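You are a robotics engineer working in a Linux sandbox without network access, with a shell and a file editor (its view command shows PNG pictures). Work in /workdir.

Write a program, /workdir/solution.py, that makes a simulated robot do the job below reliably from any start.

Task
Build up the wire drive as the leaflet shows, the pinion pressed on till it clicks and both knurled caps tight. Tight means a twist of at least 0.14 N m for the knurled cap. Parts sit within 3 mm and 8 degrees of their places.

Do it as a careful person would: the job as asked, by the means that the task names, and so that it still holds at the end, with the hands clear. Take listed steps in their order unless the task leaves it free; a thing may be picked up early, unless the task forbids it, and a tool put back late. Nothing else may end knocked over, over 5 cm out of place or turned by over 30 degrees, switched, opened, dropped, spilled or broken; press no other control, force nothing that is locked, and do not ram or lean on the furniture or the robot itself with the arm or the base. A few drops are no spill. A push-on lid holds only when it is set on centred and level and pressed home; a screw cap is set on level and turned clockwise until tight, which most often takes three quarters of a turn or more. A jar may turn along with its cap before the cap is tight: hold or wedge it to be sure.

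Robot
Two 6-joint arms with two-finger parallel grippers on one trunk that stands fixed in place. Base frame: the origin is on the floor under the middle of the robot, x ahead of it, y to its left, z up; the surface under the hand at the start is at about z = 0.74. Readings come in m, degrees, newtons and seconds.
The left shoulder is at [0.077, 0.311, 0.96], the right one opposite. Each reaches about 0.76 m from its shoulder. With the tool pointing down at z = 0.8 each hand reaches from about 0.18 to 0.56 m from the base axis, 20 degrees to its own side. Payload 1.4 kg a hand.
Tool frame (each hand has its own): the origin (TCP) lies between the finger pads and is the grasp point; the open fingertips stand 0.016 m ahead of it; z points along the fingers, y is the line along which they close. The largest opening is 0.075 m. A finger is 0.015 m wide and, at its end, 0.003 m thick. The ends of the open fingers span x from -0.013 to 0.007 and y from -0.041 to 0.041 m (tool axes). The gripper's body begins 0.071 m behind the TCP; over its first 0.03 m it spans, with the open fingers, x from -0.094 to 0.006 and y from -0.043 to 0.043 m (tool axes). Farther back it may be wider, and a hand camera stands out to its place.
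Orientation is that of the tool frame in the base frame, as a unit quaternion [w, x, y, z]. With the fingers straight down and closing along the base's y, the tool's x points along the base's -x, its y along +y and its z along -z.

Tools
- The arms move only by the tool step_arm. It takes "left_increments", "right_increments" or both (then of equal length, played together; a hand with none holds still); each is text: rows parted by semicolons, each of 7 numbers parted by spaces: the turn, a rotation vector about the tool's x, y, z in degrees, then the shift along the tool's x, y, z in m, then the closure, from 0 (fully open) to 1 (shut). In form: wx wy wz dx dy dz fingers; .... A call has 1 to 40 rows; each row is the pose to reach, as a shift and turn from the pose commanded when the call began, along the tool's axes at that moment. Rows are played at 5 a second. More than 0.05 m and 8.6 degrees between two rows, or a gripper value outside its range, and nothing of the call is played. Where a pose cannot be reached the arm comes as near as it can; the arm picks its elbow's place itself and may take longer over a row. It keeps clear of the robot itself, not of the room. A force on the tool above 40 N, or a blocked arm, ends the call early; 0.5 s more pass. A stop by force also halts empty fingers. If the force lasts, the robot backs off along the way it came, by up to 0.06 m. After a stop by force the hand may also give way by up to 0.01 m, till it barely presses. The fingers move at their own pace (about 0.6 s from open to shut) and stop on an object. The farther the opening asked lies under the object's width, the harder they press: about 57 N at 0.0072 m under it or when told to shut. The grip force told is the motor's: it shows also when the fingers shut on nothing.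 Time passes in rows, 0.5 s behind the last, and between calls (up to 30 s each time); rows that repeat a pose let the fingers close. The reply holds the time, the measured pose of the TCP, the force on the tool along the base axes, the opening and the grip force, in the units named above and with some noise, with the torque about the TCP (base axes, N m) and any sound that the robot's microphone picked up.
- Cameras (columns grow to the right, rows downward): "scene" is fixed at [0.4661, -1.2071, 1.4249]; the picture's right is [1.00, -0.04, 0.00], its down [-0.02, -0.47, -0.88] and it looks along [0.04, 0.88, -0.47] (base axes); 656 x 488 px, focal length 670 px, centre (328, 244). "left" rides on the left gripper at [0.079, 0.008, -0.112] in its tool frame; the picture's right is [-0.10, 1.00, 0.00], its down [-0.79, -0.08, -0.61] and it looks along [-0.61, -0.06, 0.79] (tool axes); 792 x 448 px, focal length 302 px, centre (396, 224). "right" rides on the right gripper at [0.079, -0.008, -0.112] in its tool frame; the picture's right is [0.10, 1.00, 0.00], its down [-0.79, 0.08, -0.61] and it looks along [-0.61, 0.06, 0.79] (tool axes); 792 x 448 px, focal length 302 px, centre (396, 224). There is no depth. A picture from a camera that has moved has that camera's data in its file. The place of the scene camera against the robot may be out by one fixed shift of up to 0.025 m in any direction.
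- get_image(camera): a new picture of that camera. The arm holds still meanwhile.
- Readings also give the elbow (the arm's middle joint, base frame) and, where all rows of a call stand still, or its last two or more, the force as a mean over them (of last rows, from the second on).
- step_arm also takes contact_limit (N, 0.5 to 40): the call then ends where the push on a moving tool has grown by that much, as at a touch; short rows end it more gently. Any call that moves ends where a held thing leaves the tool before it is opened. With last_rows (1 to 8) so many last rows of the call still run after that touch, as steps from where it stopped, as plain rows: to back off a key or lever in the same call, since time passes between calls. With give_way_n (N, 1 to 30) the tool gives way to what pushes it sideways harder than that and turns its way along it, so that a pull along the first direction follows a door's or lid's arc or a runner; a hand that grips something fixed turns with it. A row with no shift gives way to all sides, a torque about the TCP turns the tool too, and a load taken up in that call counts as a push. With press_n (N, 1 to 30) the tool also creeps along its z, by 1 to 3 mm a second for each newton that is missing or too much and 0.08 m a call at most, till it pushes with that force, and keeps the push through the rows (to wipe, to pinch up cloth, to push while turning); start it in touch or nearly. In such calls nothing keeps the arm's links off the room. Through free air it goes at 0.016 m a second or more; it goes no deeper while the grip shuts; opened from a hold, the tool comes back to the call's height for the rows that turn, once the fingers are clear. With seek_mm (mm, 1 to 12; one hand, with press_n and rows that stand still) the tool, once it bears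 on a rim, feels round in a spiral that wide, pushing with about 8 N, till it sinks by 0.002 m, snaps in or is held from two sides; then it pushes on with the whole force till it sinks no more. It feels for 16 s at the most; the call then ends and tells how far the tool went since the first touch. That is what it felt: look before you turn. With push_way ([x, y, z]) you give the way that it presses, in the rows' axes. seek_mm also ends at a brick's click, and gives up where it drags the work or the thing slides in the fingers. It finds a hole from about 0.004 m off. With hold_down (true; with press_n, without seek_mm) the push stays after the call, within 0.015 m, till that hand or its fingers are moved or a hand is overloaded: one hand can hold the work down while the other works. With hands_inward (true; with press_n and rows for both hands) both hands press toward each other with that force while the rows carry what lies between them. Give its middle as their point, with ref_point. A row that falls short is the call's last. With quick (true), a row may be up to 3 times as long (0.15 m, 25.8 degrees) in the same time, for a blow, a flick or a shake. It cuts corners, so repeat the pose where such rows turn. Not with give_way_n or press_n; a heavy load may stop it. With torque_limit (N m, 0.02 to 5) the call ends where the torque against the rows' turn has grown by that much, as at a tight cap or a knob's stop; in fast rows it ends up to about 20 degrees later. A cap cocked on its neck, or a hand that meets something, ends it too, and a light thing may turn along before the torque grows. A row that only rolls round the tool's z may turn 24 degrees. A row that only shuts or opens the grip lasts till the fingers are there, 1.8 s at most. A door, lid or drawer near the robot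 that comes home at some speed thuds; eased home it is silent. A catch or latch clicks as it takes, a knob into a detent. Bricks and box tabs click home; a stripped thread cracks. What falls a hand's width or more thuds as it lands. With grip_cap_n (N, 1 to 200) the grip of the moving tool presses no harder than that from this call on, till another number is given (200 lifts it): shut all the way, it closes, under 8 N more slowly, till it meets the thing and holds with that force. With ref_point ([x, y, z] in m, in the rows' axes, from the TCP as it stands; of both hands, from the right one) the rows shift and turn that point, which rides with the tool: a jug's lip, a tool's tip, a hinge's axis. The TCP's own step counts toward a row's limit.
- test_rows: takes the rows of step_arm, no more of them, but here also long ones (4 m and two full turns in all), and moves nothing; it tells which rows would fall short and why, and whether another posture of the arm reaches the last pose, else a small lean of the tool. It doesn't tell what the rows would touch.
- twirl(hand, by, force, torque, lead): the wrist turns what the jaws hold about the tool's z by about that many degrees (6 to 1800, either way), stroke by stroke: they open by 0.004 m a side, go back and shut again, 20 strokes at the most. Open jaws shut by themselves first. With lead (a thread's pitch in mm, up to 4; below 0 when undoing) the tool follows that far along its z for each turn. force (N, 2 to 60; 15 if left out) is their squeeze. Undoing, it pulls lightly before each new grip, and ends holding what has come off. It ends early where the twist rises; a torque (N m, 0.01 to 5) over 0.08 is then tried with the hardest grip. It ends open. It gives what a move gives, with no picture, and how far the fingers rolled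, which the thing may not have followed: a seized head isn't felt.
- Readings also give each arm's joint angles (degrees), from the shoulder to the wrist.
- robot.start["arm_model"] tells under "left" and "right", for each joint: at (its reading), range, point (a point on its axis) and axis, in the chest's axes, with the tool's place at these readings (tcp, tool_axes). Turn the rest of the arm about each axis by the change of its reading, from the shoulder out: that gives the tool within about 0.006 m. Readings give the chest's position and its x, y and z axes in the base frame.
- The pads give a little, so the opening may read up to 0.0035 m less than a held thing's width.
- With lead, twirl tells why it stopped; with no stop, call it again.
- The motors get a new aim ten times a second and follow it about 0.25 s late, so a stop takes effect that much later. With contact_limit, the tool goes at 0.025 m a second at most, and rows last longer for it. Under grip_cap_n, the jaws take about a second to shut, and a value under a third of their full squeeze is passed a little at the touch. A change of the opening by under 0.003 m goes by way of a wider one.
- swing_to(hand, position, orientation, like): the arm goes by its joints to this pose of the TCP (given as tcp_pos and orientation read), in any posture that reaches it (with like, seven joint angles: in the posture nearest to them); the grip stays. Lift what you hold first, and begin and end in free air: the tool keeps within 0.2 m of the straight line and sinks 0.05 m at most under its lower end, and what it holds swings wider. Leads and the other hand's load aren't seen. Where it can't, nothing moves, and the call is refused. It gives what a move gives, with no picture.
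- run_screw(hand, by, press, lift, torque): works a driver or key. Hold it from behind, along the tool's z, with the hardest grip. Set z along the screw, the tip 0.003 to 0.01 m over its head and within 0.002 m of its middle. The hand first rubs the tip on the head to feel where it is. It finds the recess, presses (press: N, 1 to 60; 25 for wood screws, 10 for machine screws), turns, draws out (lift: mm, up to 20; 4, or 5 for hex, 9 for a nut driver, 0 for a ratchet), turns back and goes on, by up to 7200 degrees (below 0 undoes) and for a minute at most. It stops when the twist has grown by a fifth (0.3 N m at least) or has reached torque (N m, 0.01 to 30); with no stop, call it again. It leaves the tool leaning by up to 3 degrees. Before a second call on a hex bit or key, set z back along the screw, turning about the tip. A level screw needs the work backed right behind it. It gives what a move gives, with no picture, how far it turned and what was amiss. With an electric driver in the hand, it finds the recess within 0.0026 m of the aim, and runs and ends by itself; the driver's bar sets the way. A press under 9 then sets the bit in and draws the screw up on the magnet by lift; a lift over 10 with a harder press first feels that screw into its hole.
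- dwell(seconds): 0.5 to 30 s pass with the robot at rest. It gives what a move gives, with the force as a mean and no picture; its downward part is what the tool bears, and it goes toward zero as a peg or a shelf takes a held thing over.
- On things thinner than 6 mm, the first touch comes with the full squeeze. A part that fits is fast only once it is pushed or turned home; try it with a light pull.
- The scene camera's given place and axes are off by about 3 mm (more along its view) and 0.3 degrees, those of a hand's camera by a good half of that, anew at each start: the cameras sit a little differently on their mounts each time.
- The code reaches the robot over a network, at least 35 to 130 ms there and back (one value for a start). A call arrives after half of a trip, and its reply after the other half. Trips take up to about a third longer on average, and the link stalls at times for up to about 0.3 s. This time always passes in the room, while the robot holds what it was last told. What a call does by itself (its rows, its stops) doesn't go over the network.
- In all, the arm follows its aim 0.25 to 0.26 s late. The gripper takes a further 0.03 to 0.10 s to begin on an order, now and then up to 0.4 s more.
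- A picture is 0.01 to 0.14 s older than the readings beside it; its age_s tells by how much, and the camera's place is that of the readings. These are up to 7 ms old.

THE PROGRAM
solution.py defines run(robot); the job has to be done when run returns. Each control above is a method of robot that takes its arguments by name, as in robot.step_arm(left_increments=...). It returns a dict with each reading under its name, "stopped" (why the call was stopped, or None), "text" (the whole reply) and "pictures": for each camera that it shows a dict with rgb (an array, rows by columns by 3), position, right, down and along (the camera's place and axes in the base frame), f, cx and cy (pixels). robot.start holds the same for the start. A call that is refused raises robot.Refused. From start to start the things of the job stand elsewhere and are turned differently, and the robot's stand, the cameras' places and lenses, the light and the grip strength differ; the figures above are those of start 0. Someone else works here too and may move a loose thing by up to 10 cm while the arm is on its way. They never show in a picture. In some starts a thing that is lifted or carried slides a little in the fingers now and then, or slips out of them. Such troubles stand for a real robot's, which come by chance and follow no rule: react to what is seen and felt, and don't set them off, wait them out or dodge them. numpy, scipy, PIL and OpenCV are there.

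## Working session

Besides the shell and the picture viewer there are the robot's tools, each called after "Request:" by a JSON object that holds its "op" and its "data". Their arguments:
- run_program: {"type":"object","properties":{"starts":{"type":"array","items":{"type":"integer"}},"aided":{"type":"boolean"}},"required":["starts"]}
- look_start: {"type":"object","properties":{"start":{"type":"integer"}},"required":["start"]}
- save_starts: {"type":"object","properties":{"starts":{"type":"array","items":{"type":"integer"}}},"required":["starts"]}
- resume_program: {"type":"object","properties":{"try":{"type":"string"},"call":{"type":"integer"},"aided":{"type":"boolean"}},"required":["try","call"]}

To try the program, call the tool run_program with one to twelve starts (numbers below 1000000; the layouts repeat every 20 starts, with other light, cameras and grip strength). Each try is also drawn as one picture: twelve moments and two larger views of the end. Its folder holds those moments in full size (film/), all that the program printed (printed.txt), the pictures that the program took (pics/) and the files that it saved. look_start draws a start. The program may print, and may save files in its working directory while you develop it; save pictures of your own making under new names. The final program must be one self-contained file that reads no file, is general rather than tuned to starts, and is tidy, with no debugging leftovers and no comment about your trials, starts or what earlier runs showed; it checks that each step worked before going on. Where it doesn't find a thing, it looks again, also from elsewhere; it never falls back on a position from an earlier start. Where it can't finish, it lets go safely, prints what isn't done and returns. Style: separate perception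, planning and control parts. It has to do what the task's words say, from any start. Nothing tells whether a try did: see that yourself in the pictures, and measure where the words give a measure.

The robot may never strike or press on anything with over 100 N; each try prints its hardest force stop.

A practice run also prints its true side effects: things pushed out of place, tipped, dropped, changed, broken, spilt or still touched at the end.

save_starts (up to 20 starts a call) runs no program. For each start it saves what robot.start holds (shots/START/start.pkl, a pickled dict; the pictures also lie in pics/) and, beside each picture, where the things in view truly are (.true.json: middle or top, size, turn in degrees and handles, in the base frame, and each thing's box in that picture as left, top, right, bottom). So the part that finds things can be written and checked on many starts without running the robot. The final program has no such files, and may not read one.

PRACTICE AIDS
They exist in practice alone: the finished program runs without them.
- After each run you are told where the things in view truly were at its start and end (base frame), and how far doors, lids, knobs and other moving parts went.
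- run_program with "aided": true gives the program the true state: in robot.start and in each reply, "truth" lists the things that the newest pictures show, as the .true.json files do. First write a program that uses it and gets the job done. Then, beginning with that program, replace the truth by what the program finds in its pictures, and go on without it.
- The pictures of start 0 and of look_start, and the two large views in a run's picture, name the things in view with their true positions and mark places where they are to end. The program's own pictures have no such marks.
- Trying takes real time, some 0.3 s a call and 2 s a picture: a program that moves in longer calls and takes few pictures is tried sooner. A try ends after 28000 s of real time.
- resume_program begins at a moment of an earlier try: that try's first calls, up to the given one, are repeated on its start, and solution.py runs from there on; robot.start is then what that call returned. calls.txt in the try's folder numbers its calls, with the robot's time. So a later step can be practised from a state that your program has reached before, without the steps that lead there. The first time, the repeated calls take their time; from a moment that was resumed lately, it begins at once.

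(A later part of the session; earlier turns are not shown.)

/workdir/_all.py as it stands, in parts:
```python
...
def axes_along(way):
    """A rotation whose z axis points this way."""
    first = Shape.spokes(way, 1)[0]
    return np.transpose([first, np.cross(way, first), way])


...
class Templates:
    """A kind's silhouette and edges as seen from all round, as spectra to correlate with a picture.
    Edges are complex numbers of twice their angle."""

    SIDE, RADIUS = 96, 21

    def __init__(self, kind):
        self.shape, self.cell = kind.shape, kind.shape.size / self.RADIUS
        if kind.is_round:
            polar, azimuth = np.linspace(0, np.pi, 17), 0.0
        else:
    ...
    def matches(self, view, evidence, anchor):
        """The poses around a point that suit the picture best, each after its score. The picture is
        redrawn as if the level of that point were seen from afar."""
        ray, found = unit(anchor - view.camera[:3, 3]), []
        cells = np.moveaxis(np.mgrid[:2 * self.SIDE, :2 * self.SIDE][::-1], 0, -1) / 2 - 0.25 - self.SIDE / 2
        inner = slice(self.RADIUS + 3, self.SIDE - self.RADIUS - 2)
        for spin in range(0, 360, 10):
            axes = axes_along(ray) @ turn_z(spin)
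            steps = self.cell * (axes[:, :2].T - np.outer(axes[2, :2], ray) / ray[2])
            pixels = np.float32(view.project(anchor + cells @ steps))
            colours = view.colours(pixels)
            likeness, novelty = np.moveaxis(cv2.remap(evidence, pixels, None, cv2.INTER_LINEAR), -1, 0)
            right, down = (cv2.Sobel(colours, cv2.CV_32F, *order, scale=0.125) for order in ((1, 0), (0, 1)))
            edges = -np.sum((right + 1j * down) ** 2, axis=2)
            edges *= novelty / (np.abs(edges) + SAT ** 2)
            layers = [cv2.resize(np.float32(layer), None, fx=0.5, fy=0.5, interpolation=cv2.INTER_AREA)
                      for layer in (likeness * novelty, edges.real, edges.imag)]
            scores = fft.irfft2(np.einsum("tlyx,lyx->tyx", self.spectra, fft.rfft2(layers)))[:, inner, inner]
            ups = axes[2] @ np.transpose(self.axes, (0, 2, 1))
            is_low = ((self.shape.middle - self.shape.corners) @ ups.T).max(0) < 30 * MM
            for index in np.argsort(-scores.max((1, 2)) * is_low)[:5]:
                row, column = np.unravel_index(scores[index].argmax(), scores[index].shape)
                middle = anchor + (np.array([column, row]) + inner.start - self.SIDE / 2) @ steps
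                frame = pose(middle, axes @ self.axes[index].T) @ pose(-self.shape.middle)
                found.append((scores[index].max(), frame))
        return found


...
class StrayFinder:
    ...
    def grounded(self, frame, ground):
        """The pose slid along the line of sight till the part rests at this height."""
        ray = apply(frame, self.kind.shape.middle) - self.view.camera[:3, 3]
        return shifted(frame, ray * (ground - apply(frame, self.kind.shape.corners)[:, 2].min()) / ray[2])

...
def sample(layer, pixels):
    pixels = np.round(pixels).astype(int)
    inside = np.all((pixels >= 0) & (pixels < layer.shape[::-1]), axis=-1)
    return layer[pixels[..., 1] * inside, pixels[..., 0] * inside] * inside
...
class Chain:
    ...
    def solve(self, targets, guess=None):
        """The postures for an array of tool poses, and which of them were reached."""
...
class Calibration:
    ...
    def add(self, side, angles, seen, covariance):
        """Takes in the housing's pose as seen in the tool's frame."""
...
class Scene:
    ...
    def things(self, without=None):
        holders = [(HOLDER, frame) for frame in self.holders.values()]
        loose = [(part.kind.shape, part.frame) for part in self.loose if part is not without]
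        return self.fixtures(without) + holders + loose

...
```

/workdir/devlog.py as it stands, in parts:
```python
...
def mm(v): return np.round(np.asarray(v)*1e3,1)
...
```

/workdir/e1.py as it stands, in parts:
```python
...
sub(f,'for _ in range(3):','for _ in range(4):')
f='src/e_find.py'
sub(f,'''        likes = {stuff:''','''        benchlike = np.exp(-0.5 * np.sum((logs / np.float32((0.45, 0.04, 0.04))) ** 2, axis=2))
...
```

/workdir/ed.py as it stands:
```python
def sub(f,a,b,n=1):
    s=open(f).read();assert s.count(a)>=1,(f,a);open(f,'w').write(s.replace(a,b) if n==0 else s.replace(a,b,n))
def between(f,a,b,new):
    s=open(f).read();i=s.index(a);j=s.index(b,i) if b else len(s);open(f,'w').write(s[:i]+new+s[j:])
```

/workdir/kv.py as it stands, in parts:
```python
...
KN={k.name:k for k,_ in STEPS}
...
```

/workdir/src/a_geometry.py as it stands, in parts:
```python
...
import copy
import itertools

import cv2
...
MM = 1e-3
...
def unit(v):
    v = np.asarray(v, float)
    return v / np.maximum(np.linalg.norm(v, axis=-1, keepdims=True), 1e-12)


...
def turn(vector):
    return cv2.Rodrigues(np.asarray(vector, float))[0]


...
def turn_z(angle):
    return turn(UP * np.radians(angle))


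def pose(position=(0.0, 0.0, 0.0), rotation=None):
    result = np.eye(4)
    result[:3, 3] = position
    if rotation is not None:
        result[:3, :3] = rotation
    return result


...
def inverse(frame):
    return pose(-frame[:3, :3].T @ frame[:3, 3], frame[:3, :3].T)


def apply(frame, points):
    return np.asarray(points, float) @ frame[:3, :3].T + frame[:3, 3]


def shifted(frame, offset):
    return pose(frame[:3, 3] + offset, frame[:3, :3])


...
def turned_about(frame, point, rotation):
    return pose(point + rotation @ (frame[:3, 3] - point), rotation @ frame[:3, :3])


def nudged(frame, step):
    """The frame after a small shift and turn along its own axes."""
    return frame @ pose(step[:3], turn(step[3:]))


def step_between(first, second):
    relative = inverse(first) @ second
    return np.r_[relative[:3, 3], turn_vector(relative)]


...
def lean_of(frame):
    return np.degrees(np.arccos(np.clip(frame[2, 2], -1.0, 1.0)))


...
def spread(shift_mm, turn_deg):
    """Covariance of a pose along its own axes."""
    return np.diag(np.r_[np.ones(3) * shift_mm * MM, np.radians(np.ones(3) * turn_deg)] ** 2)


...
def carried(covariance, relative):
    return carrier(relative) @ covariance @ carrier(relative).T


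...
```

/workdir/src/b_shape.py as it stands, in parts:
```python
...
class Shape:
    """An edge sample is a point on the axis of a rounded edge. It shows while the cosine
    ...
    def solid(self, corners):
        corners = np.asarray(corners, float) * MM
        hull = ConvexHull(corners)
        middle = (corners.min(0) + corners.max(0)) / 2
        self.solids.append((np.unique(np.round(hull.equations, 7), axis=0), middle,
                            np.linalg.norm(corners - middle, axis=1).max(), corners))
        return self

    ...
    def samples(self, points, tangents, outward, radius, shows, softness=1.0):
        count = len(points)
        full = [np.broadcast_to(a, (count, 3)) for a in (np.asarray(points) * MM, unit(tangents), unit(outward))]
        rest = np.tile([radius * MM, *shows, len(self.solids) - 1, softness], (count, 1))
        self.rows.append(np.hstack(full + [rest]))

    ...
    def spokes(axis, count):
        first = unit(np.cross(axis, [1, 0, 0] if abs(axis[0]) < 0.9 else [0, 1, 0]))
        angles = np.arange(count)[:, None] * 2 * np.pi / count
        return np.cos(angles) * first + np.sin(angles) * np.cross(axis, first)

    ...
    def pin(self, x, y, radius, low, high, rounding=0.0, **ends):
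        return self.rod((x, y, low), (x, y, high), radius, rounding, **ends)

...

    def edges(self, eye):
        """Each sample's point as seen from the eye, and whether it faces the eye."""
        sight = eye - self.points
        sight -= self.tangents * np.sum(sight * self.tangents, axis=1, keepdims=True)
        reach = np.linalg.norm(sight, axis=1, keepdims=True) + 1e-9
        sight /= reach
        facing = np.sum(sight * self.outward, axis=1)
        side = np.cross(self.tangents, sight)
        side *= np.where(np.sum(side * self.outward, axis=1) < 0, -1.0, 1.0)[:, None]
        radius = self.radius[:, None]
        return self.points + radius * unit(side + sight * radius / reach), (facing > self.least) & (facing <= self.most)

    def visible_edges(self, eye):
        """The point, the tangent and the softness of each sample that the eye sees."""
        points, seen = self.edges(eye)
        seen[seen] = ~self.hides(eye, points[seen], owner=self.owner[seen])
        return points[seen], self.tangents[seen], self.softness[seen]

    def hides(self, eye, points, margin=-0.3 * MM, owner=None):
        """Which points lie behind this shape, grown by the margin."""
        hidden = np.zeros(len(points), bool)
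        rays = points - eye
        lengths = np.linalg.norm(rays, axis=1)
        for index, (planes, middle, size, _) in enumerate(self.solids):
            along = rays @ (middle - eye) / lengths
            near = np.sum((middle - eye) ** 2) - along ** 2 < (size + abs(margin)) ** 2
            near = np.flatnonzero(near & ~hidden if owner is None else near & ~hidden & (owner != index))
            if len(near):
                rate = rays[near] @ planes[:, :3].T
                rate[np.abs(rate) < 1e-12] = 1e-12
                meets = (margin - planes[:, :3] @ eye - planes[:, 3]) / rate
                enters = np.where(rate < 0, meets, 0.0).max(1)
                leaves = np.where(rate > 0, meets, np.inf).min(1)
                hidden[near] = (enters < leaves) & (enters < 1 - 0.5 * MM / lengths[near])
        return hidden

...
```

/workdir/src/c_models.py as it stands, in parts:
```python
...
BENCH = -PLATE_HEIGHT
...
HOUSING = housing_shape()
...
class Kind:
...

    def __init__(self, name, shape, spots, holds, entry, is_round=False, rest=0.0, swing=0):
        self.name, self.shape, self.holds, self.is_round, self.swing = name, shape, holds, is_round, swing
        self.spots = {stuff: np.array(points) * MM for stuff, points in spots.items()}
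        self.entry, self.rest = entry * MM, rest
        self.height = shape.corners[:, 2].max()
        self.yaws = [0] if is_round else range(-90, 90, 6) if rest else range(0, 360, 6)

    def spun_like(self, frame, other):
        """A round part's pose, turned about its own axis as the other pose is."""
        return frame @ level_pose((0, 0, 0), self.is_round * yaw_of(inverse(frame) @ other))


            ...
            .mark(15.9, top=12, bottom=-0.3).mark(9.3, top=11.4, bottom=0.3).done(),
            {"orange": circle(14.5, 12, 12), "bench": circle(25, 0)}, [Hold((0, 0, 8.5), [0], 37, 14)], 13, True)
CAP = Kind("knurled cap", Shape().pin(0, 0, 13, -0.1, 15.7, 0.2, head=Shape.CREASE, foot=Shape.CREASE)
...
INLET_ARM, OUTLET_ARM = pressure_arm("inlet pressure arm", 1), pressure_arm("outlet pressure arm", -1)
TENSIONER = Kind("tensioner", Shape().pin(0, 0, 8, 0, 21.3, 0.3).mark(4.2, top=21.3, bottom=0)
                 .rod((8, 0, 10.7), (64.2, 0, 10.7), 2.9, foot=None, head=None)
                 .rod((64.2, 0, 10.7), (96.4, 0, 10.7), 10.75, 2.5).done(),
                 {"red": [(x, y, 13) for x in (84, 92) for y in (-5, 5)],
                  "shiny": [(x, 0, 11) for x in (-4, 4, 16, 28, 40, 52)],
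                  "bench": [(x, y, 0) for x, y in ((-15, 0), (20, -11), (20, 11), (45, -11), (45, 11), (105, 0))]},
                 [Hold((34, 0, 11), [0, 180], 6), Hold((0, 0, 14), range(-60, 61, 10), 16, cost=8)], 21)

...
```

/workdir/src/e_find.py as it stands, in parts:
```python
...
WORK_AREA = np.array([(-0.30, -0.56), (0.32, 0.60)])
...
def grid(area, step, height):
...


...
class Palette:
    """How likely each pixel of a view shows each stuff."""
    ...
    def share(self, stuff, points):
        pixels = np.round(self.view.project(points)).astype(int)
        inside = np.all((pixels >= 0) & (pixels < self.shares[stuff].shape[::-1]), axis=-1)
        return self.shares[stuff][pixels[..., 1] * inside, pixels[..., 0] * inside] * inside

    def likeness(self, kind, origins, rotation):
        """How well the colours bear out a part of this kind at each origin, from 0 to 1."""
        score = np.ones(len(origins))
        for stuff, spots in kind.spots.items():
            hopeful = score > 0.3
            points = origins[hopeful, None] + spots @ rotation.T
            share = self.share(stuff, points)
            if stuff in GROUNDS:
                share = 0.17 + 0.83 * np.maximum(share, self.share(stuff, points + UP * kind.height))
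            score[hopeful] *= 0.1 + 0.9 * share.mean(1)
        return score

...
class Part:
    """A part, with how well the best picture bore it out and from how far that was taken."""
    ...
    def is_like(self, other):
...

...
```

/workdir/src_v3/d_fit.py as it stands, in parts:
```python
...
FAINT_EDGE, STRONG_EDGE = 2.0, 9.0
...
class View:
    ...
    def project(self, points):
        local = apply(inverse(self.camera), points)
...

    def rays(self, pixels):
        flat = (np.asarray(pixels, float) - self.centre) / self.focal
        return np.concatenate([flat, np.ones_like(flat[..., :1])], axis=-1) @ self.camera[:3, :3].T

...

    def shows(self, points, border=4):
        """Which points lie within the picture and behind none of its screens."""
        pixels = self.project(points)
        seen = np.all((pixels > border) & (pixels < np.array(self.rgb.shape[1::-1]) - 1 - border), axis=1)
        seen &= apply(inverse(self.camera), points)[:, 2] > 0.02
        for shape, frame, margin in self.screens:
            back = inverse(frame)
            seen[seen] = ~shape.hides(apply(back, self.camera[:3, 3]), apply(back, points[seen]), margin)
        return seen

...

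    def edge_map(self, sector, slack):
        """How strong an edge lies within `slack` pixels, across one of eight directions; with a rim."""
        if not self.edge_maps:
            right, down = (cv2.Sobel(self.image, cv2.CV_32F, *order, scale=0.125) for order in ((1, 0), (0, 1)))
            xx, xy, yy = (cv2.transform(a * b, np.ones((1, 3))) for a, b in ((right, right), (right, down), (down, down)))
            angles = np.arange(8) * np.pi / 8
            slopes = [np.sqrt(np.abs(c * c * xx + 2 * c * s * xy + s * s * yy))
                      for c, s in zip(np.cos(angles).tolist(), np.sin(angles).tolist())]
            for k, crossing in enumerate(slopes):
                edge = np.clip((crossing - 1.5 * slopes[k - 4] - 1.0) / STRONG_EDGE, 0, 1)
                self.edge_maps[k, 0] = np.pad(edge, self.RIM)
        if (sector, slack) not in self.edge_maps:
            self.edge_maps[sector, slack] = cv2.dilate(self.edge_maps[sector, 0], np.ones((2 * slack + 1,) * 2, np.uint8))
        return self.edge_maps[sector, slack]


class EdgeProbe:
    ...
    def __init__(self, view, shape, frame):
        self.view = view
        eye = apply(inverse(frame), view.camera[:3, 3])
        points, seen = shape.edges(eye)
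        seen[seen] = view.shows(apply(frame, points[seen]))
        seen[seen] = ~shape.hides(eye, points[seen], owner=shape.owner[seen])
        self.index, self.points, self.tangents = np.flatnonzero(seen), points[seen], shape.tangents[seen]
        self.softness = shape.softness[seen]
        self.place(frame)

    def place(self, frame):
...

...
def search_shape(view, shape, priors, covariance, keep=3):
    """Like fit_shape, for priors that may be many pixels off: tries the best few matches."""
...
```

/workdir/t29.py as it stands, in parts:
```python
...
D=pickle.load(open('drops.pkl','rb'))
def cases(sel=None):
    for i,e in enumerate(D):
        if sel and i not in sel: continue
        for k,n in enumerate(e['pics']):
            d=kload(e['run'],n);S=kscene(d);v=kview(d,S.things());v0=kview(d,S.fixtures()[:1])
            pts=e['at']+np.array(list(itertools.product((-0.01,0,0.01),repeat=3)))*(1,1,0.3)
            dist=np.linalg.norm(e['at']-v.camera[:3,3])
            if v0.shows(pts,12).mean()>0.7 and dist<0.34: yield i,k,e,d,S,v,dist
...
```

```bash
cd /workdir && cat > src/e_stray.py <<'E'
# ----------------------------------------------------------------------------
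# Perception: finding a stray part, which may lie anywhere and in any pose
# ----------------------------------------------------------------------------

PLATE_AREA = np.array([(-0.045, -0.115), (0.08, 0.115)])


def axes_along(way):
    """A rotation whose z axis points this way."""
    first = Shape.spokes(way, 1)[0]
    return np.transpose([first, np.cross(way, first), way])


def fill(canvas, pixels, value=1.0):
    cv2.fillConvexPoly(canvas, cv2.convexHull(np.int32(np.clip(pixels, -4000, 4000) * 16)), value, shift=4)


class Templates:
    """A kind's silhouette and edges as seen from all round, as spectra to correlate with a picture.
    An edge is a complex number with twice its angle."""

    SIDE, RADIUS = 96, 21

    def __init__(self, kind):
        self.shape, self.cell = kind.shape, kind.shape.size / self.RADIUS
        if kind.is_round:
            polar, azimuth = np.linspace(0, np.pi, 17), 0.0
        else:
            polar, azimuth = np.arccos(np.linspace(-1, 1, 260)), np.arange(260) * np.pi * (3 - np.sqrt(5))
        ways = np.c_[np.sin(polar) * np.cos(azimuth), np.sin(polar) * np.sin(azimuth), np.cos(polar)]
        self.axes = np.array([axes_along(way) for way in ways])
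        self.spectra = fft.rfft2(fft.ifftshift(np.float32([self.drawn(axes) for axes in self.axes]), (2, 3))).conj()

    def drawn(self, axes):
        def flat(points):
            return (points - self.shape.middle) @ axes[:, :2] / self.cell + self.SIDE / 2

        body, edges = np.zeros((self.SIDE, self.SIDE)), np.zeros((self.SIDE, self.SIDE), complex)
        for *_, corners in self.shape.solids:
            fill(body, flat(corners))
        rim = cv2.dilate(body, np.ones((7, 7))) - body
        points, tangents, _ = self.shape.edges(self.shape.middle - 0.3 * axes[:, 2])
        along = tangents @ axes[:, :2] @ (1, 1j)
        for share in np.linspace(-0.4, 0.4, 5):
            columns, rows = np.round(flat(points + share * Shape.SPACING * MM * tangents)).astype(int).T
            np.add.at(edges, (rows, columns), 0.3 * along * np.exp(1j * np.angle(along)) / np.abs(along).sum())
        layers = body / body.sum() - rim / rim.sum(), edges.real, edges.imag
        return [cv2.GaussianBlur(layer, (0, 0), 0.7) for layer in layers]

    def matches(self, view, evidence, anchor):
        """Yields the poses around a point that suit the picture best, each after its score; none that
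        stand on end. The picture is redrawn as if the level of that point were seen from afar."""
        ray = unit(anchor - view.camera[:3, 3])
        cells = np.moveaxis(np.mgrid[:2 * self.SIDE, :2 * self.SIDE][::-1], 0, -1) / 2 - 0.25 - self.SIDE / 2
        inner = slice(self.RADIUS + 3, self.SIDE - self.RADIUS - 2)
        for spin in range(0, 360, 10):
            axes = axes_along(ray) @ turn_z(spin)
            steps = self.cell * (axes[:, :2].T - np.outer(axes[2, :2], ray) / ray[2])
            pixels = np.float32(view.project(anchor + cells @ steps))
            colours = view.colours(pixels)
            likeness, novelty = cv2.split(cv2.remap(evidence, pixels, None, cv2.INTER_LINEAR))
            right, down = (cv2.Sobel(colours, cv2.CV_32F, *order, scale=0.125) for order in ((1, 0), (0, 1)))
            edges = -np.einsum("yxc,yxc->yx", *[right + 1j * down] * 2)
            edges /= np.abs(edges) + (2 * FAINT_EDGE) ** 2
            layers = [cv2.resize(layer * novelty, None, fx=0.5, fy=0.5, interpolation=cv2.INTER_AREA)
                      for layer in (likeness, edges.real, edges.imag)]
            low = np.flatnonzero(np.max(self.axes @ axes[2] @ (self.shape.middle - self.shape.corners).T, 1) < 30 * MM)
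            scores = fft.irfft2(np.einsum("tlyx,lyx->tyx", self.spectra[low], fft.rfft2(layers)))[:, inner, inner]
            for best in np.argsort(-scores.max((1, 2)))[:5]:
                row, column = np.unravel_index(scores[best].argmax(), scores[best].shape)
                middle = anchor + (np.array([column, row]) + inner.start - self.SIDE / 2) @ steps
                yield scores[best].max(), pose(middle, axes @ self.axes[low[best]].T) @ pose(-self.shape.middle)


class StrayFinder:
    """Looks for a part of one kind in a view whose screens are all known things. Its evidence tells
    for each pixel how well the colour suits the part, and how likely something unknown shows there."""

    def __init__(self, view, kind):
        self.view, self.kind, self.shape = view, kind, kind.shape
        shares, slab = Palette(view).shares, HOUSING.solids[0]
        novelty, plate = np.ones(view.rgb.shape[:2], np.float32), np.zeros(view.rgb.shape[:2], np.float32)
        solids = [(apply(frame, solid[3]), solid is slab) for shape, frame, _ in view.screens for solid in shape.solids]
        for corners, is_slab in sorted(solids, key=lambda solid: solid[0][:, 2].max()):
            fill(novelty, view.project(corners), 1.0 if is_slab else 0.25)
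        fill(plate, view.project(slab[3]))
        self.stuff = shares[next(iter(kind.spots))]
        likeness = np.maximum(self.stuff, 0.55 * (1 - shares["bench"] - shares["black"] * plate))
        self.evidence = np.dstack([likeness, novelty])

    def anchors(self, suspect):
        """Suspect points over the bench and the plate where the kind's colour shows, the clearest first."""
        points = np.vstack([grid(WORK_AREA, 3 * MM, BENCH + 11 * MM), grid(PLATE_AREA, 3 * MM, 11 * MM)])
        points = points[suspect(points) & (np.linalg.norm(points - self.view.camera[:3, 3], axis=1) < 0.45)]
        novel = np.float32(self.stuff * (self.evidence[..., 1] > 0.5))
        strength = self.view.sample(cv2.GaussianBlur(novel, (0, 0), 3) - 0.7 * cv2.blur(novel, (91, 91)), points)
        points = points[np.argsort(-strength)[:np.sum(strength > 0.2)]]
        points = points[self.view.shows(points)]
        while len(points):
            yield points[0]
            points = points[np.linalg.norm(points - points[0], axis=1) > self.shape.size]

    def grounded(self, frame, ground):
        """The pose slid along the line of sight till the part rests at this height."""
        ray = apply(frame, self.shape.middle) - self.view.camera[:3, 3]
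        return shifted(frame, ray * (ground - apply(frame, self.shape.corners)[:, 2].min()) / ray[2])

    def merit(self, fit):
        """How much of the picture a fit explains, by its edges and its colours; below 0 if it is poor."""
        body = np.zeros(self.stuff.shape, np.float32)
        for *_, corners in self.shape.solids:
            fill(body, self.view.project(apply(fit.frame, corners)))
        likeness = np.sum(body * self.evidence.prod(2)) / (np.sum(body * self.evidence[..., 1]) + 1)
        return fit.count * (fit.score * min(1.0, likeness / 0.4) - 0.45)

    def refined(self, frame, shift=4, angle=8):
        return search_shape(self.view, self.shape, [frame], carried(spread(shift, angle), pose(-self.shape.middle)), 2)

    def distinct(self, frames, count):
        parts = []
        for frame in frames:
            part = Part(self.kind, self.kind.right_way_up(frame))
            if len(parts) < count and not any(part.is_like(other) for other in parts):
                parts.append(part)
        return parts

    def find(self, suspect):
        """The few likeliest parts near suspect points, the best first."""
        templates, trials = templates_of(self.kind), []
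        for anchor in itertools.islice(self.anchors(suspect), 16 if self.kind.is_round else 5):
            trials += [(score, self.grounded(frame, BENCH if anchor[2] < 0 else 0.0))
                       for score, frame in templates.matches(self.view, self.evidence, anchor)]
        trials.sort(key=lambda trial: -trial[0])
        fits = [self.refined(part.frame) for part in self.distinct([frame for _, frame in trials], 20)]
        if fits and self.kind is TENSIONER:
            best = max(fits, key=self.merit).frame
            fits += [self.refined(self.kind.rolled(best, angle), 2, 4) for angle in range(12, 180, 12)]
        merits = [self.merit(fit) for fit in fits]
        return self.distinct([fits[i].frame for i in np.argsort(merits)[::-1] if merits[i] > 8], 3)


templates_of = functools.lru_cache(None)(Templates)


def joint_fit(finders, frame):
    """The pose near this one that several views agree on, and its merit. One view tells distance poorly."""
    middle = finders[0].shape.middle
    for doubt in ((4, 8), (1.5, 3)):
        fits = [finder.refined(frame, *doubt) for finder in finders]
        merits = [finder.merit(fit) for finder, fit in zip(finders, fits)]
        information, pull = np.linalg.inv(spread(20, 20)), np.zeros(6)
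        for finder, fit, merit in zip(finders, fits, merits):
            ray = np.r_[middle - apply(inverse(fit.frame), finder.view.camera[:3, 3]), 0, 0, 0]
            weight = np.linalg.inv(fit.covariance + carried(spread(0.7, 1.5), pose(-middle)) + 0.001 * np.outer(ray, ray))
            information += (merit > 0) * weight
            pull += (merit > 0) * weight @ step_between(frame, fit.frame)
        frame = nudged(frame, np.linalg.solve(information, pull))
    return frame, sum(merits)


E
PYTHONPATH=. python - <<'E'
from ed import *
sub('src/a_geometry.py','import itertools\n','import functools\nimport itertools\n')
between('src/b_shape.py','    def edges(self, eye):','    def hides(','''    def edges(self, eye):
        """The point, the tangent and the softness of each sample that the eye sees."""
        sight = eye - self.points
        sight -= self.tangents * np.sum(sight * self.tangents, axis=1, keepdims=True)
        reach = np.linalg.norm(sight, axis=1, keepdims=True) + 1e-9
        sight /= reach
        facing = np.sum(sight * self.outward, axis=1)
        side = np.cross(self.tangents, sight)
        side *= np.where(np.sum(side * self.outward, axis=1) < 0, -1.0, 1.0)[:, None]
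        radius = self.radius[:, None]
        points = self.points + radius * unit(side + sight * radius / reach)
        seen = (facing > self.least) & (facing <= self.most)
        seen[seen] = ~self.hides(eye, points[seen], owner=self.owner[seen])
        return points[seen], self.tangents[seen], self.softness[seen]

''')
between('src/d_fit.py','        eye = apply(inverse(frame), view.camera[:3, 3])\n        points, seen','        self.place(frame)','''        samples = shape.edges(apply(inverse(frame), view.camera[:3, 3]))
        seen = view.shows(apply(frame, samples[0]))
        self.points, self.tangents, self.softness = (column[seen] for column in samples)
''')
between('src/d_fit.py','    def rays(self','    def shows(self','')
sub('src/d_fit.py','''    def edge_map(self''','''    def sample(self, layer, points):
        """What a layer of the picture's size holds at these points; 0 outside it."""
        pixels = np.round(self.project(points)).astype(int)
        inside = np.all((pixels >= 0) & (pixels < layer.shape[::-1]), axis=-1)
        return layer[pixels[..., 1] * inside, pixels[..., 0] * inside] * inside

    def edge_map(self''')
between('src/e_find.py','        pixels = np.round(self.view.project(points)).astype(int)\n        inside','    def likeness','''        return self.view.sample(self.shares[stuff], points)

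''')
sub('src/c_models.py','''    def spun_like(self''','''    def rolled(self, frame, angle):
        """The pose turned about the x axis through the part's middle."""
        return turned_about(frame, apply(frame, self.shape.middle), turn(frame[:3, 0] * np.radians(angle)))

    def right_way_up(self, frame):
        return self.rolled(frame, 180) if self.is_reversible and frame[2, 2] < 0 else frame

    def spun_like(self''')
sub('src/c_models.py','is_round=False, rest=0.0, swing=0):','is_round=False, is_reversible=False, rest=0.0, swing=0):')
sub('src/c_models.py','        self.entry, self.rest = entry * MM, rest\n','        self.entry, self.rest, self.is_reversible = entry * MM, rest, is_reversible\n')
sub('src/c_models.py','37, 14)], 13, True)','37, 14)], 13, True, True)')
sub('src/c_models.py','16, cost=8)], 21)','16, cost=8)], 21,\n                 is_reversible=True)')
sub('src/c_models.py','Shape().pin(0, 0, 8, 0, 21.3, 0.3).mark','Shape().pin(0, 0, 8, 0, 21.3, 0.3, head=Shape.CREASE, foot=Shape.CREASE).mark')
E
grep -n "on_level\|\.rays(" src/*.py
cat > t32.py <<'E'
from t29 import *
part=int(sys.argv[1]);G={}
for i,k,e,d,S,v,dist in cases(set(i for i in range(part,66,2) if len(sys.argv)<3 or any(a in D[i]['name'] or a==str(i) for a in sys.argv[2:]))): G.setdefault(i,[]).append((dist,v))
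for i,vs in G.items():
    e=D[i];kind=KN[e['name']];t0=time.time();vs=[v for _,v in sorted(vs,key=lambda x:x[0])][:3]
    F=[StrayFinder(v,kind) for v in vs];near=lambda p:np.linalg.norm(p-e['at'],axis=1)<0.04+kind.shape.size
    gs=[p.frame for f in F[:2] for p in f.find(near)]
    if not gs: print(i,e['name'],'none');continue
    R=sorted((joint_fit(F,g) for g in gs),key=lambda r:-r[1]);f,m=R[0]
    alt=[r[1] for r in R if not Part(kind,r[0]).is_like(Part(kind,f))]
    ang=max(np.degrees(np.arccos(np.clip(unit(a.camera[:3,3]-e['at'])@unit(b.camera[:3,3]-e['at']),-1,1))) for a in vs for b in vs)
    low=apply(f,kind.shape.corners)[:,2].min()
    print(i,e['name'],len(vs),'ang%.0f'%ang,'tilt',e['tilt'],'%.1f'%lean_of(f),mm(apply(f,kind.shape.middle)-e['at']),'low %.1f'%((low-BENCH*(low<-0.03))*1e3),'m %.0f'%m,'alt %.0f'%max(alt,default=0),'t%.0f'%(time.time()-t0),'' if right(e,kind,f) else 'WRONG',flush=True)
E
export OMP_NUM_THREADS=1 OPENBLAS_NUM_THREADS=1; python -c "import kv"; (python t32.py 0 > t3a.out 2>&1 & sleep 3; python t32.py 1 > t3b.out 2>&1; wait); cat t3a.out t3b.out | sort -k2,3 -s
```

```text
Still running in the background as job /tmp/bash_jobs.1000/e6d006b428df (pid 8825).
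```

```bash
cd /workdir && sleep 100; cat t3a.out t3b.out | sort -k2,3 -s
```

```text
5 brass wire guide 2 ang22 tilt 90 98.3 [-0.1 -0.1  0.4] low -4.4 m 20 alt 19 t18 
15 brass wire guide 3 ang28 tilt 90 92.8 [-0.7  0.3 -0. ] low -0.8 m 67 alt 67 t26 
2 drive gear 2 ang27 tilt 0 0.6 [ 0.4 -0.2 -0.4] low -0.6 m 55 alt 18 t14 
12 drive gear 3 ang11 tilt 0 0.3 [-0.4  0.3  0.4] low 0.2 m 114 alt 36 t17 
13 drive gear 2 ang10 tilt 0 0.6 [-0.4  0.6 -0.2] low 11.6 m 73 alt 30 t12 
4 feed roll 1 ang0 tilt 0 2.9 [-0.9 -0.   1.3] low 0.2 m 21 alt 0 t4 
14 feed roll 2 ang20 tilt 0 0.2 [-0.5  0.8 -0.1] low -0.4 m 81 alt 16 t14 
3 feed roll 3 ang31 tilt 180 0.7 [ 0.1  0.1 -0.1] low -0.5 m 101 alt 22 t15 
8 inlet pressure arm 1 ang0 tilt 90 90.3 [ 0.4 -0.7 -1.9] low -2.6 m 74 alt 16 t11 
18 inlet pressure arm 2 ang12 tilt 180 179.5 [ 0.1  0.4 -1.7] low -1.5 m 128 alt 22 t22 
16 knurled cap 3 ang16 tilt 0 3.7 [ 1.5  0.5 -1.5] low -2.2 m 94 alt 77 t18 
7 knurled cap 2 ang10 tilt 0 1.5 [-0.6  0.8  0.1] low -0.1 m 48 alt 39 t13 
17 knurled cap 2 ang14 tilt 0 1.5 [ 0.7 -0.1 -0.8] low -1.0 m 47 alt 38 t12 
9 outlet pressure arm 3 ang48 tilt 90 90.0 [-1.1 -0.3 -0.6] low -1.3 m 196 alt 17 t28 
0 pinion 3 ang48 tilt 180 177.9 [-0.3  0.6  0.4] low 0.2 m 57 alt 27 t12 
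11 pinion 3 ang13 tilt 111 110.4 [-0.   0.1  0.3] low -0.9 m 83 alt 43 t15 
10 tensioner 2 ang19 tilt 105 72.6 [-0.7  0.1  0.2] low -0.5 m 99 alt 60 t23 
20 tensioner 3 ang50 tilt 180 1.3 [-0.2 -0.2 -0.4] low -1.1 m 161 alt 89 t84 
```

```bash
cd /workdir && top -bn1 | head -12; free -m; cat t3a.out t3b.out | wc -l
```

```text
top - 03:17:45 up 10:05,  0 users,  load average: 5.36, 5.22, 4.48
Tasks: 76 total, 4 running, 71 sleep, 1 d-sleep, 0 stopped, 0 zombie
%Cpu(s):  0.1 us, 64.7 sy,  0.0 ni,  0.4 id, 15.8 wa,  0.0 hi,  1.3 si, 17.7 st 
MiB Mem :   3987.3 total,     85.1 free,   3902.1 used,     35.1 buff/cache     
MiB Swap:      0.0 total,      0.0 free,      0.0 used.     85.1 avail Mem 

  PID USER      PR  NI    VIRT    RES    SHR S  %CPU  %MEM     TIME+ COMMAND
   48 root      20   0       0      0      0 R 100.0   0.0  24:19.33 kswapd0
 8833 agent     20   0 2337188   1.9g     72 R 100.0  48.6   8:58.30 python3.13
 8836 agent     20   0 2250860   1.8g    164 R  84.1  46.5   8:32.15 python3.13
  440 root      20   0   26548  17400   2100 D  72.8   0.4   8:28.35 python3.13
 8881 agent     20   0    8484   3104    852 R  33.9   0.1   0:20.86 top
               total        used        free      shared  buff/cache   available
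Mem:            3987        3903          84          13          37          84
Swap:              0           0           0
18
Shell command timed out.
Tool interaction exceeded 880.0 seconds.
```

```bash

```

```text
(no output)
```

```bash
cd /workdir && pkill -f t32.py; PYTHONPATH=. python - <<'E'
from ed import *
between('t32.py','part=int(sys.argv[1])','    F=[','''part=int(sys.argv[1])
for i in [i for i in range(part,66,2) if len(sys.argv)<3 or any(a in D[i]['name'] or a==str(i) for a in sys.argv[2:])]:
    vs=[(c[-1],c[-2]) for c in cases({i})]
    if not vs: continue
    e=D[i];kind=KN[e['name']];t0=time.time();vs=[v for _,v in sorted(vs,key=lambda x:x[0])][:3]
''')
sub('t29.py',"if sel and i not in sel","if sel is not None and i not in sel")
E
export OMP_NUM_THREADS=1 OPENBLAS_NUM_THREADS=1; python -c "import kv"; (ulimit -v 2500000; timeout 560 python t32.py 0 > t3a.out 2>&1 & sleep 3; timeout 560 python t32.py 1 > t3b.out 2>&1; wait); cat t3a.out t3b.out | sort -k2,3 -s
```

```text
25 blue wire guide 3 ang36 tilt 0 0.3 [-0.5  0.5  0.5] low 0.8 m 63 alt 63 t27 
5 brass wire guide 2 ang22 tilt 90 98.3 [-0.1 -0.1  0.4] low -4.4 m 20 alt 19 t23 
15 brass wire guide 3 ang28 tilt 90 92.8 [-0.7  0.3 -0. ] low -0.8 m 67 alt 67 t33 
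37 brass wire guide 3 ang52 tilt 90 91.2 [ 0.2 -0.5 -0.3] low -0.6 m 91 alt 91 t31 
47 brass wire guide 3 ang38 tilt 0 0.7 [-0.4  0.3  0.5] low 0.8 m 72 alt 70 t31 
2 drive gear 2 ang27 tilt 0 0.6 [ 0.4 -0.2 -0.4] low -0.6 m 55 alt 18 t20 
12 drive gear 3 ang11 tilt 0 0.3 [-0.4  0.3  0.4] low 0.2 m 114 alt 36 t23 
22 drive gear 3 ang43 tilt 7 6.8 [-0.1  0.4  0. ] low -0.5 m 97 alt 45 t17 
34 drive gear 1 ang0 tilt 14 15.0 [-0.5  0.5 -0.3] low -0.6 m 41 alt 14 t6 
44 drive gear 3 ang49 tilt 0 0.3 [ 0.  -0.2 -0.3] low -0.4 m 100 alt 40 t15 
56 drive gear 2 ang14 tilt 0 1.2 [ 0.4  0.4 -0.2] low -0.7 m 81 alt 40 t16 
13 drive gear 2 ang10 tilt 0 0.6 [-0.4  0.6 -0.2] low 11.6 m 73 alt 30 t13 
23 drive gear 2 ang21 tilt 0 0.8 [-0.2  0.2  0. ] low -0.3 m 73 alt 31 t17 
33 drive gear 3 ang15 tilt 0 1.1 [ 0.3  0.6 -0.3] low -0.7 m 103 alt 51 t20 
4 feed roll 1 ang0 tilt 0 2.9 [-0.9 -0.   1.3] low 0.2 m 21 alt 0 t5 
14 feed roll 2 ang20 tilt 0 0.2 [-0.5  0.8 -0.1] low -0.4 m 81 alt 16 t15 
24 feed roll 3 ang33 tilt 20 20.1 [ 0.2  0.  -0.1] low -0.2 m 115 alt -12 t14 
36 feed roll 3 ang24 tilt 0 0.5 [-0.4  0.2 -0.4] low -0.7 m 137 alt 47 t21 
46 feed roll 2 ang21 tilt 0 0.8 [ 0.5  0.4 -0.9] low -1.3 m 66 alt 15 t11 
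3 feed roll 3 ang31 tilt 180 0.7 [ 0.1  0.1 -0.1] low -0.5 m 101 alt 22 t20 
35 feed roll 3 ang13 tilt 0 0.6 [0.1 0.  0. ] low -0.3 m 121 alt -11 t13 
45 feed roll 2 ang2 tilt 0 0.5 [-0.9  0.6  0.4] low 0.0 m 104 alt 0 t11 
8 inlet pressure arm 1 ang0 tilt 90 90.3 [ 0.4 -0.7 -1.9] low -2.6 m 74 alt 16 t14 
18 inlet pressure arm 2 ang12 tilt 180 179.5 [ 0.1  0.4 -1.7] low -1.5 m 128 alt 22 t26 
28 inlet pressure arm 2 ang31 tilt 49 48.7 [-1.2 -0.1 -1.3] low -1.2 m 78 alt 21 t25 
40 inlet pressure arm 1 ang0 tilt 0 1.0 [-0.7  0.3 -0.1] low -1.1 m 101 alt 16 t17 
50 inlet pressure arm 1 ang0 tilt 122 123.0 [ 0.8  0.5 -3.7] low -4.1 m 50 alt 24 t12 
16 knurled cap 3 ang16 tilt 0 3.7 [ 1.5  0.5 -1.5] low -2.2 m 94 alt 77 t23 
26 knurled cap 3 ang46 tilt 0 2.6 [-0.7  0.6 -1.3] low -1.8 m 90 alt 75 t20 
38 knurled cap 2 ang11 tilt 90 89.5 [ 1.  -0.8 -3.1] low -2.8 m 55 alt 45 t17 
48 knurled cap 3 ang39 tilt 0 2.8 [ 0.3 -0.2 -0.9] low -1.4 m 92 alt 75 t17 
60 knurled cap 3 ang40 tilt 180 179.0 [ 1.   0.5 -0.4] low -0.5 m 105 alt 87 t17 
7 knurled cap 2 ang10 tilt 0 1.5 [-0.6  0.8  0.1] low -0.1 m 48 alt 39 t23 
17 knurled cap 2 ang14 tilt 0 1.5 [ 0.7 -0.1 -0.8] low -1.0 m 47 alt 38 t15 
27 knurled cap 2 ang8 tilt 0 2.1 [ 0.7  0.6 -0.7] low -1.1 m 36 alt 24 t26 
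39 knurled cap 2 ang7 tilt 0 2.1 [-1.7  0.9  1.3] low 0.9 m 56 alt 48 t12 
49 knurled cap 2 ang1 tilt 180 179.7 [ 2.3  2.3 -2.5] low -2.5 m 65 alt 56 t15 
9 outlet pressure arm 3 ang48 tilt 90 90.0 [-1.1 -0.3 -0.6] low -1.3 m 196 alt 17 t41 
19 outlet pressure arm 3 ang38 tilt 122 121.7 [ 0.2 -0.  -0.4] low -0.4 m 211 alt 7 t32 
29 outlet pressure arm 1 ang0 tilt 0 0.6 [ 0.3  2.8 -2.8] low -3.7 m 63 alt 20 t14 
51 outlet pressure arm 3 ang27 tilt 0 0.4 [-0.6 -0.2  0.3] low -0.3 m 251 alt -14 t30 
32 pinion 2 ang16 tilt 0 2.2 [ 0.7 -0.5 -0.6] low -1.0 m 33 alt 13 t13 
0 pinion 3 ang48 tilt 180 177.9 [-0.3  0.6  0.4] low 0.2 m 57 alt 27 t18 
54 pinion 3 ang40 tilt 111 106.9 [-0.7 -0.1  0.9] low -0.6 m 53 alt -11 t13 
11 pinion 3 ang13 tilt 111 110.4 [-0.   0.1  0.3] low -0.9 m 83 alt 43 t21 
21 pinion 3 ang15 tilt 0 0.9 [-0.5  0.2  0.5] low 0.4 m 64 alt 24 t22 
10 tensioner 2 ang19 tilt 105 72.6 [-0.7  0.1  0.2] low -0.5 m 99 alt 60 t31 
20 tensioner 3 ang50 tilt 180 1.3 [-0.2 -0.2 -0.4] low -1.1 m 161 alt 89 t28 
30 tensioner 3 ang44 tilt 17 16.5 [0.  0.4 0.6] low -11.1 m 138 alt 64 t27 
42 tensioner 3 ang50 tilt 105 77.6 [-0.4  0.5 -0.2] low 0.3 m 119 alt 118 t27 
52 tensioner 3 ang24 tilt 0 0.7 [-0.1  0.4 -0.4] low -0.8 m 108 alt 49 t19 
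31 tensioner 3 ang40 tilt 90 88.4 [-1.   0.6 -0.3] low -0.2 m 89 alt 83 t23 
43 tensioner 3 ang41 tilt 45 46.6 [-0.1  0.1  0.4] low 0.3 m 178 alt 126 t23 
```

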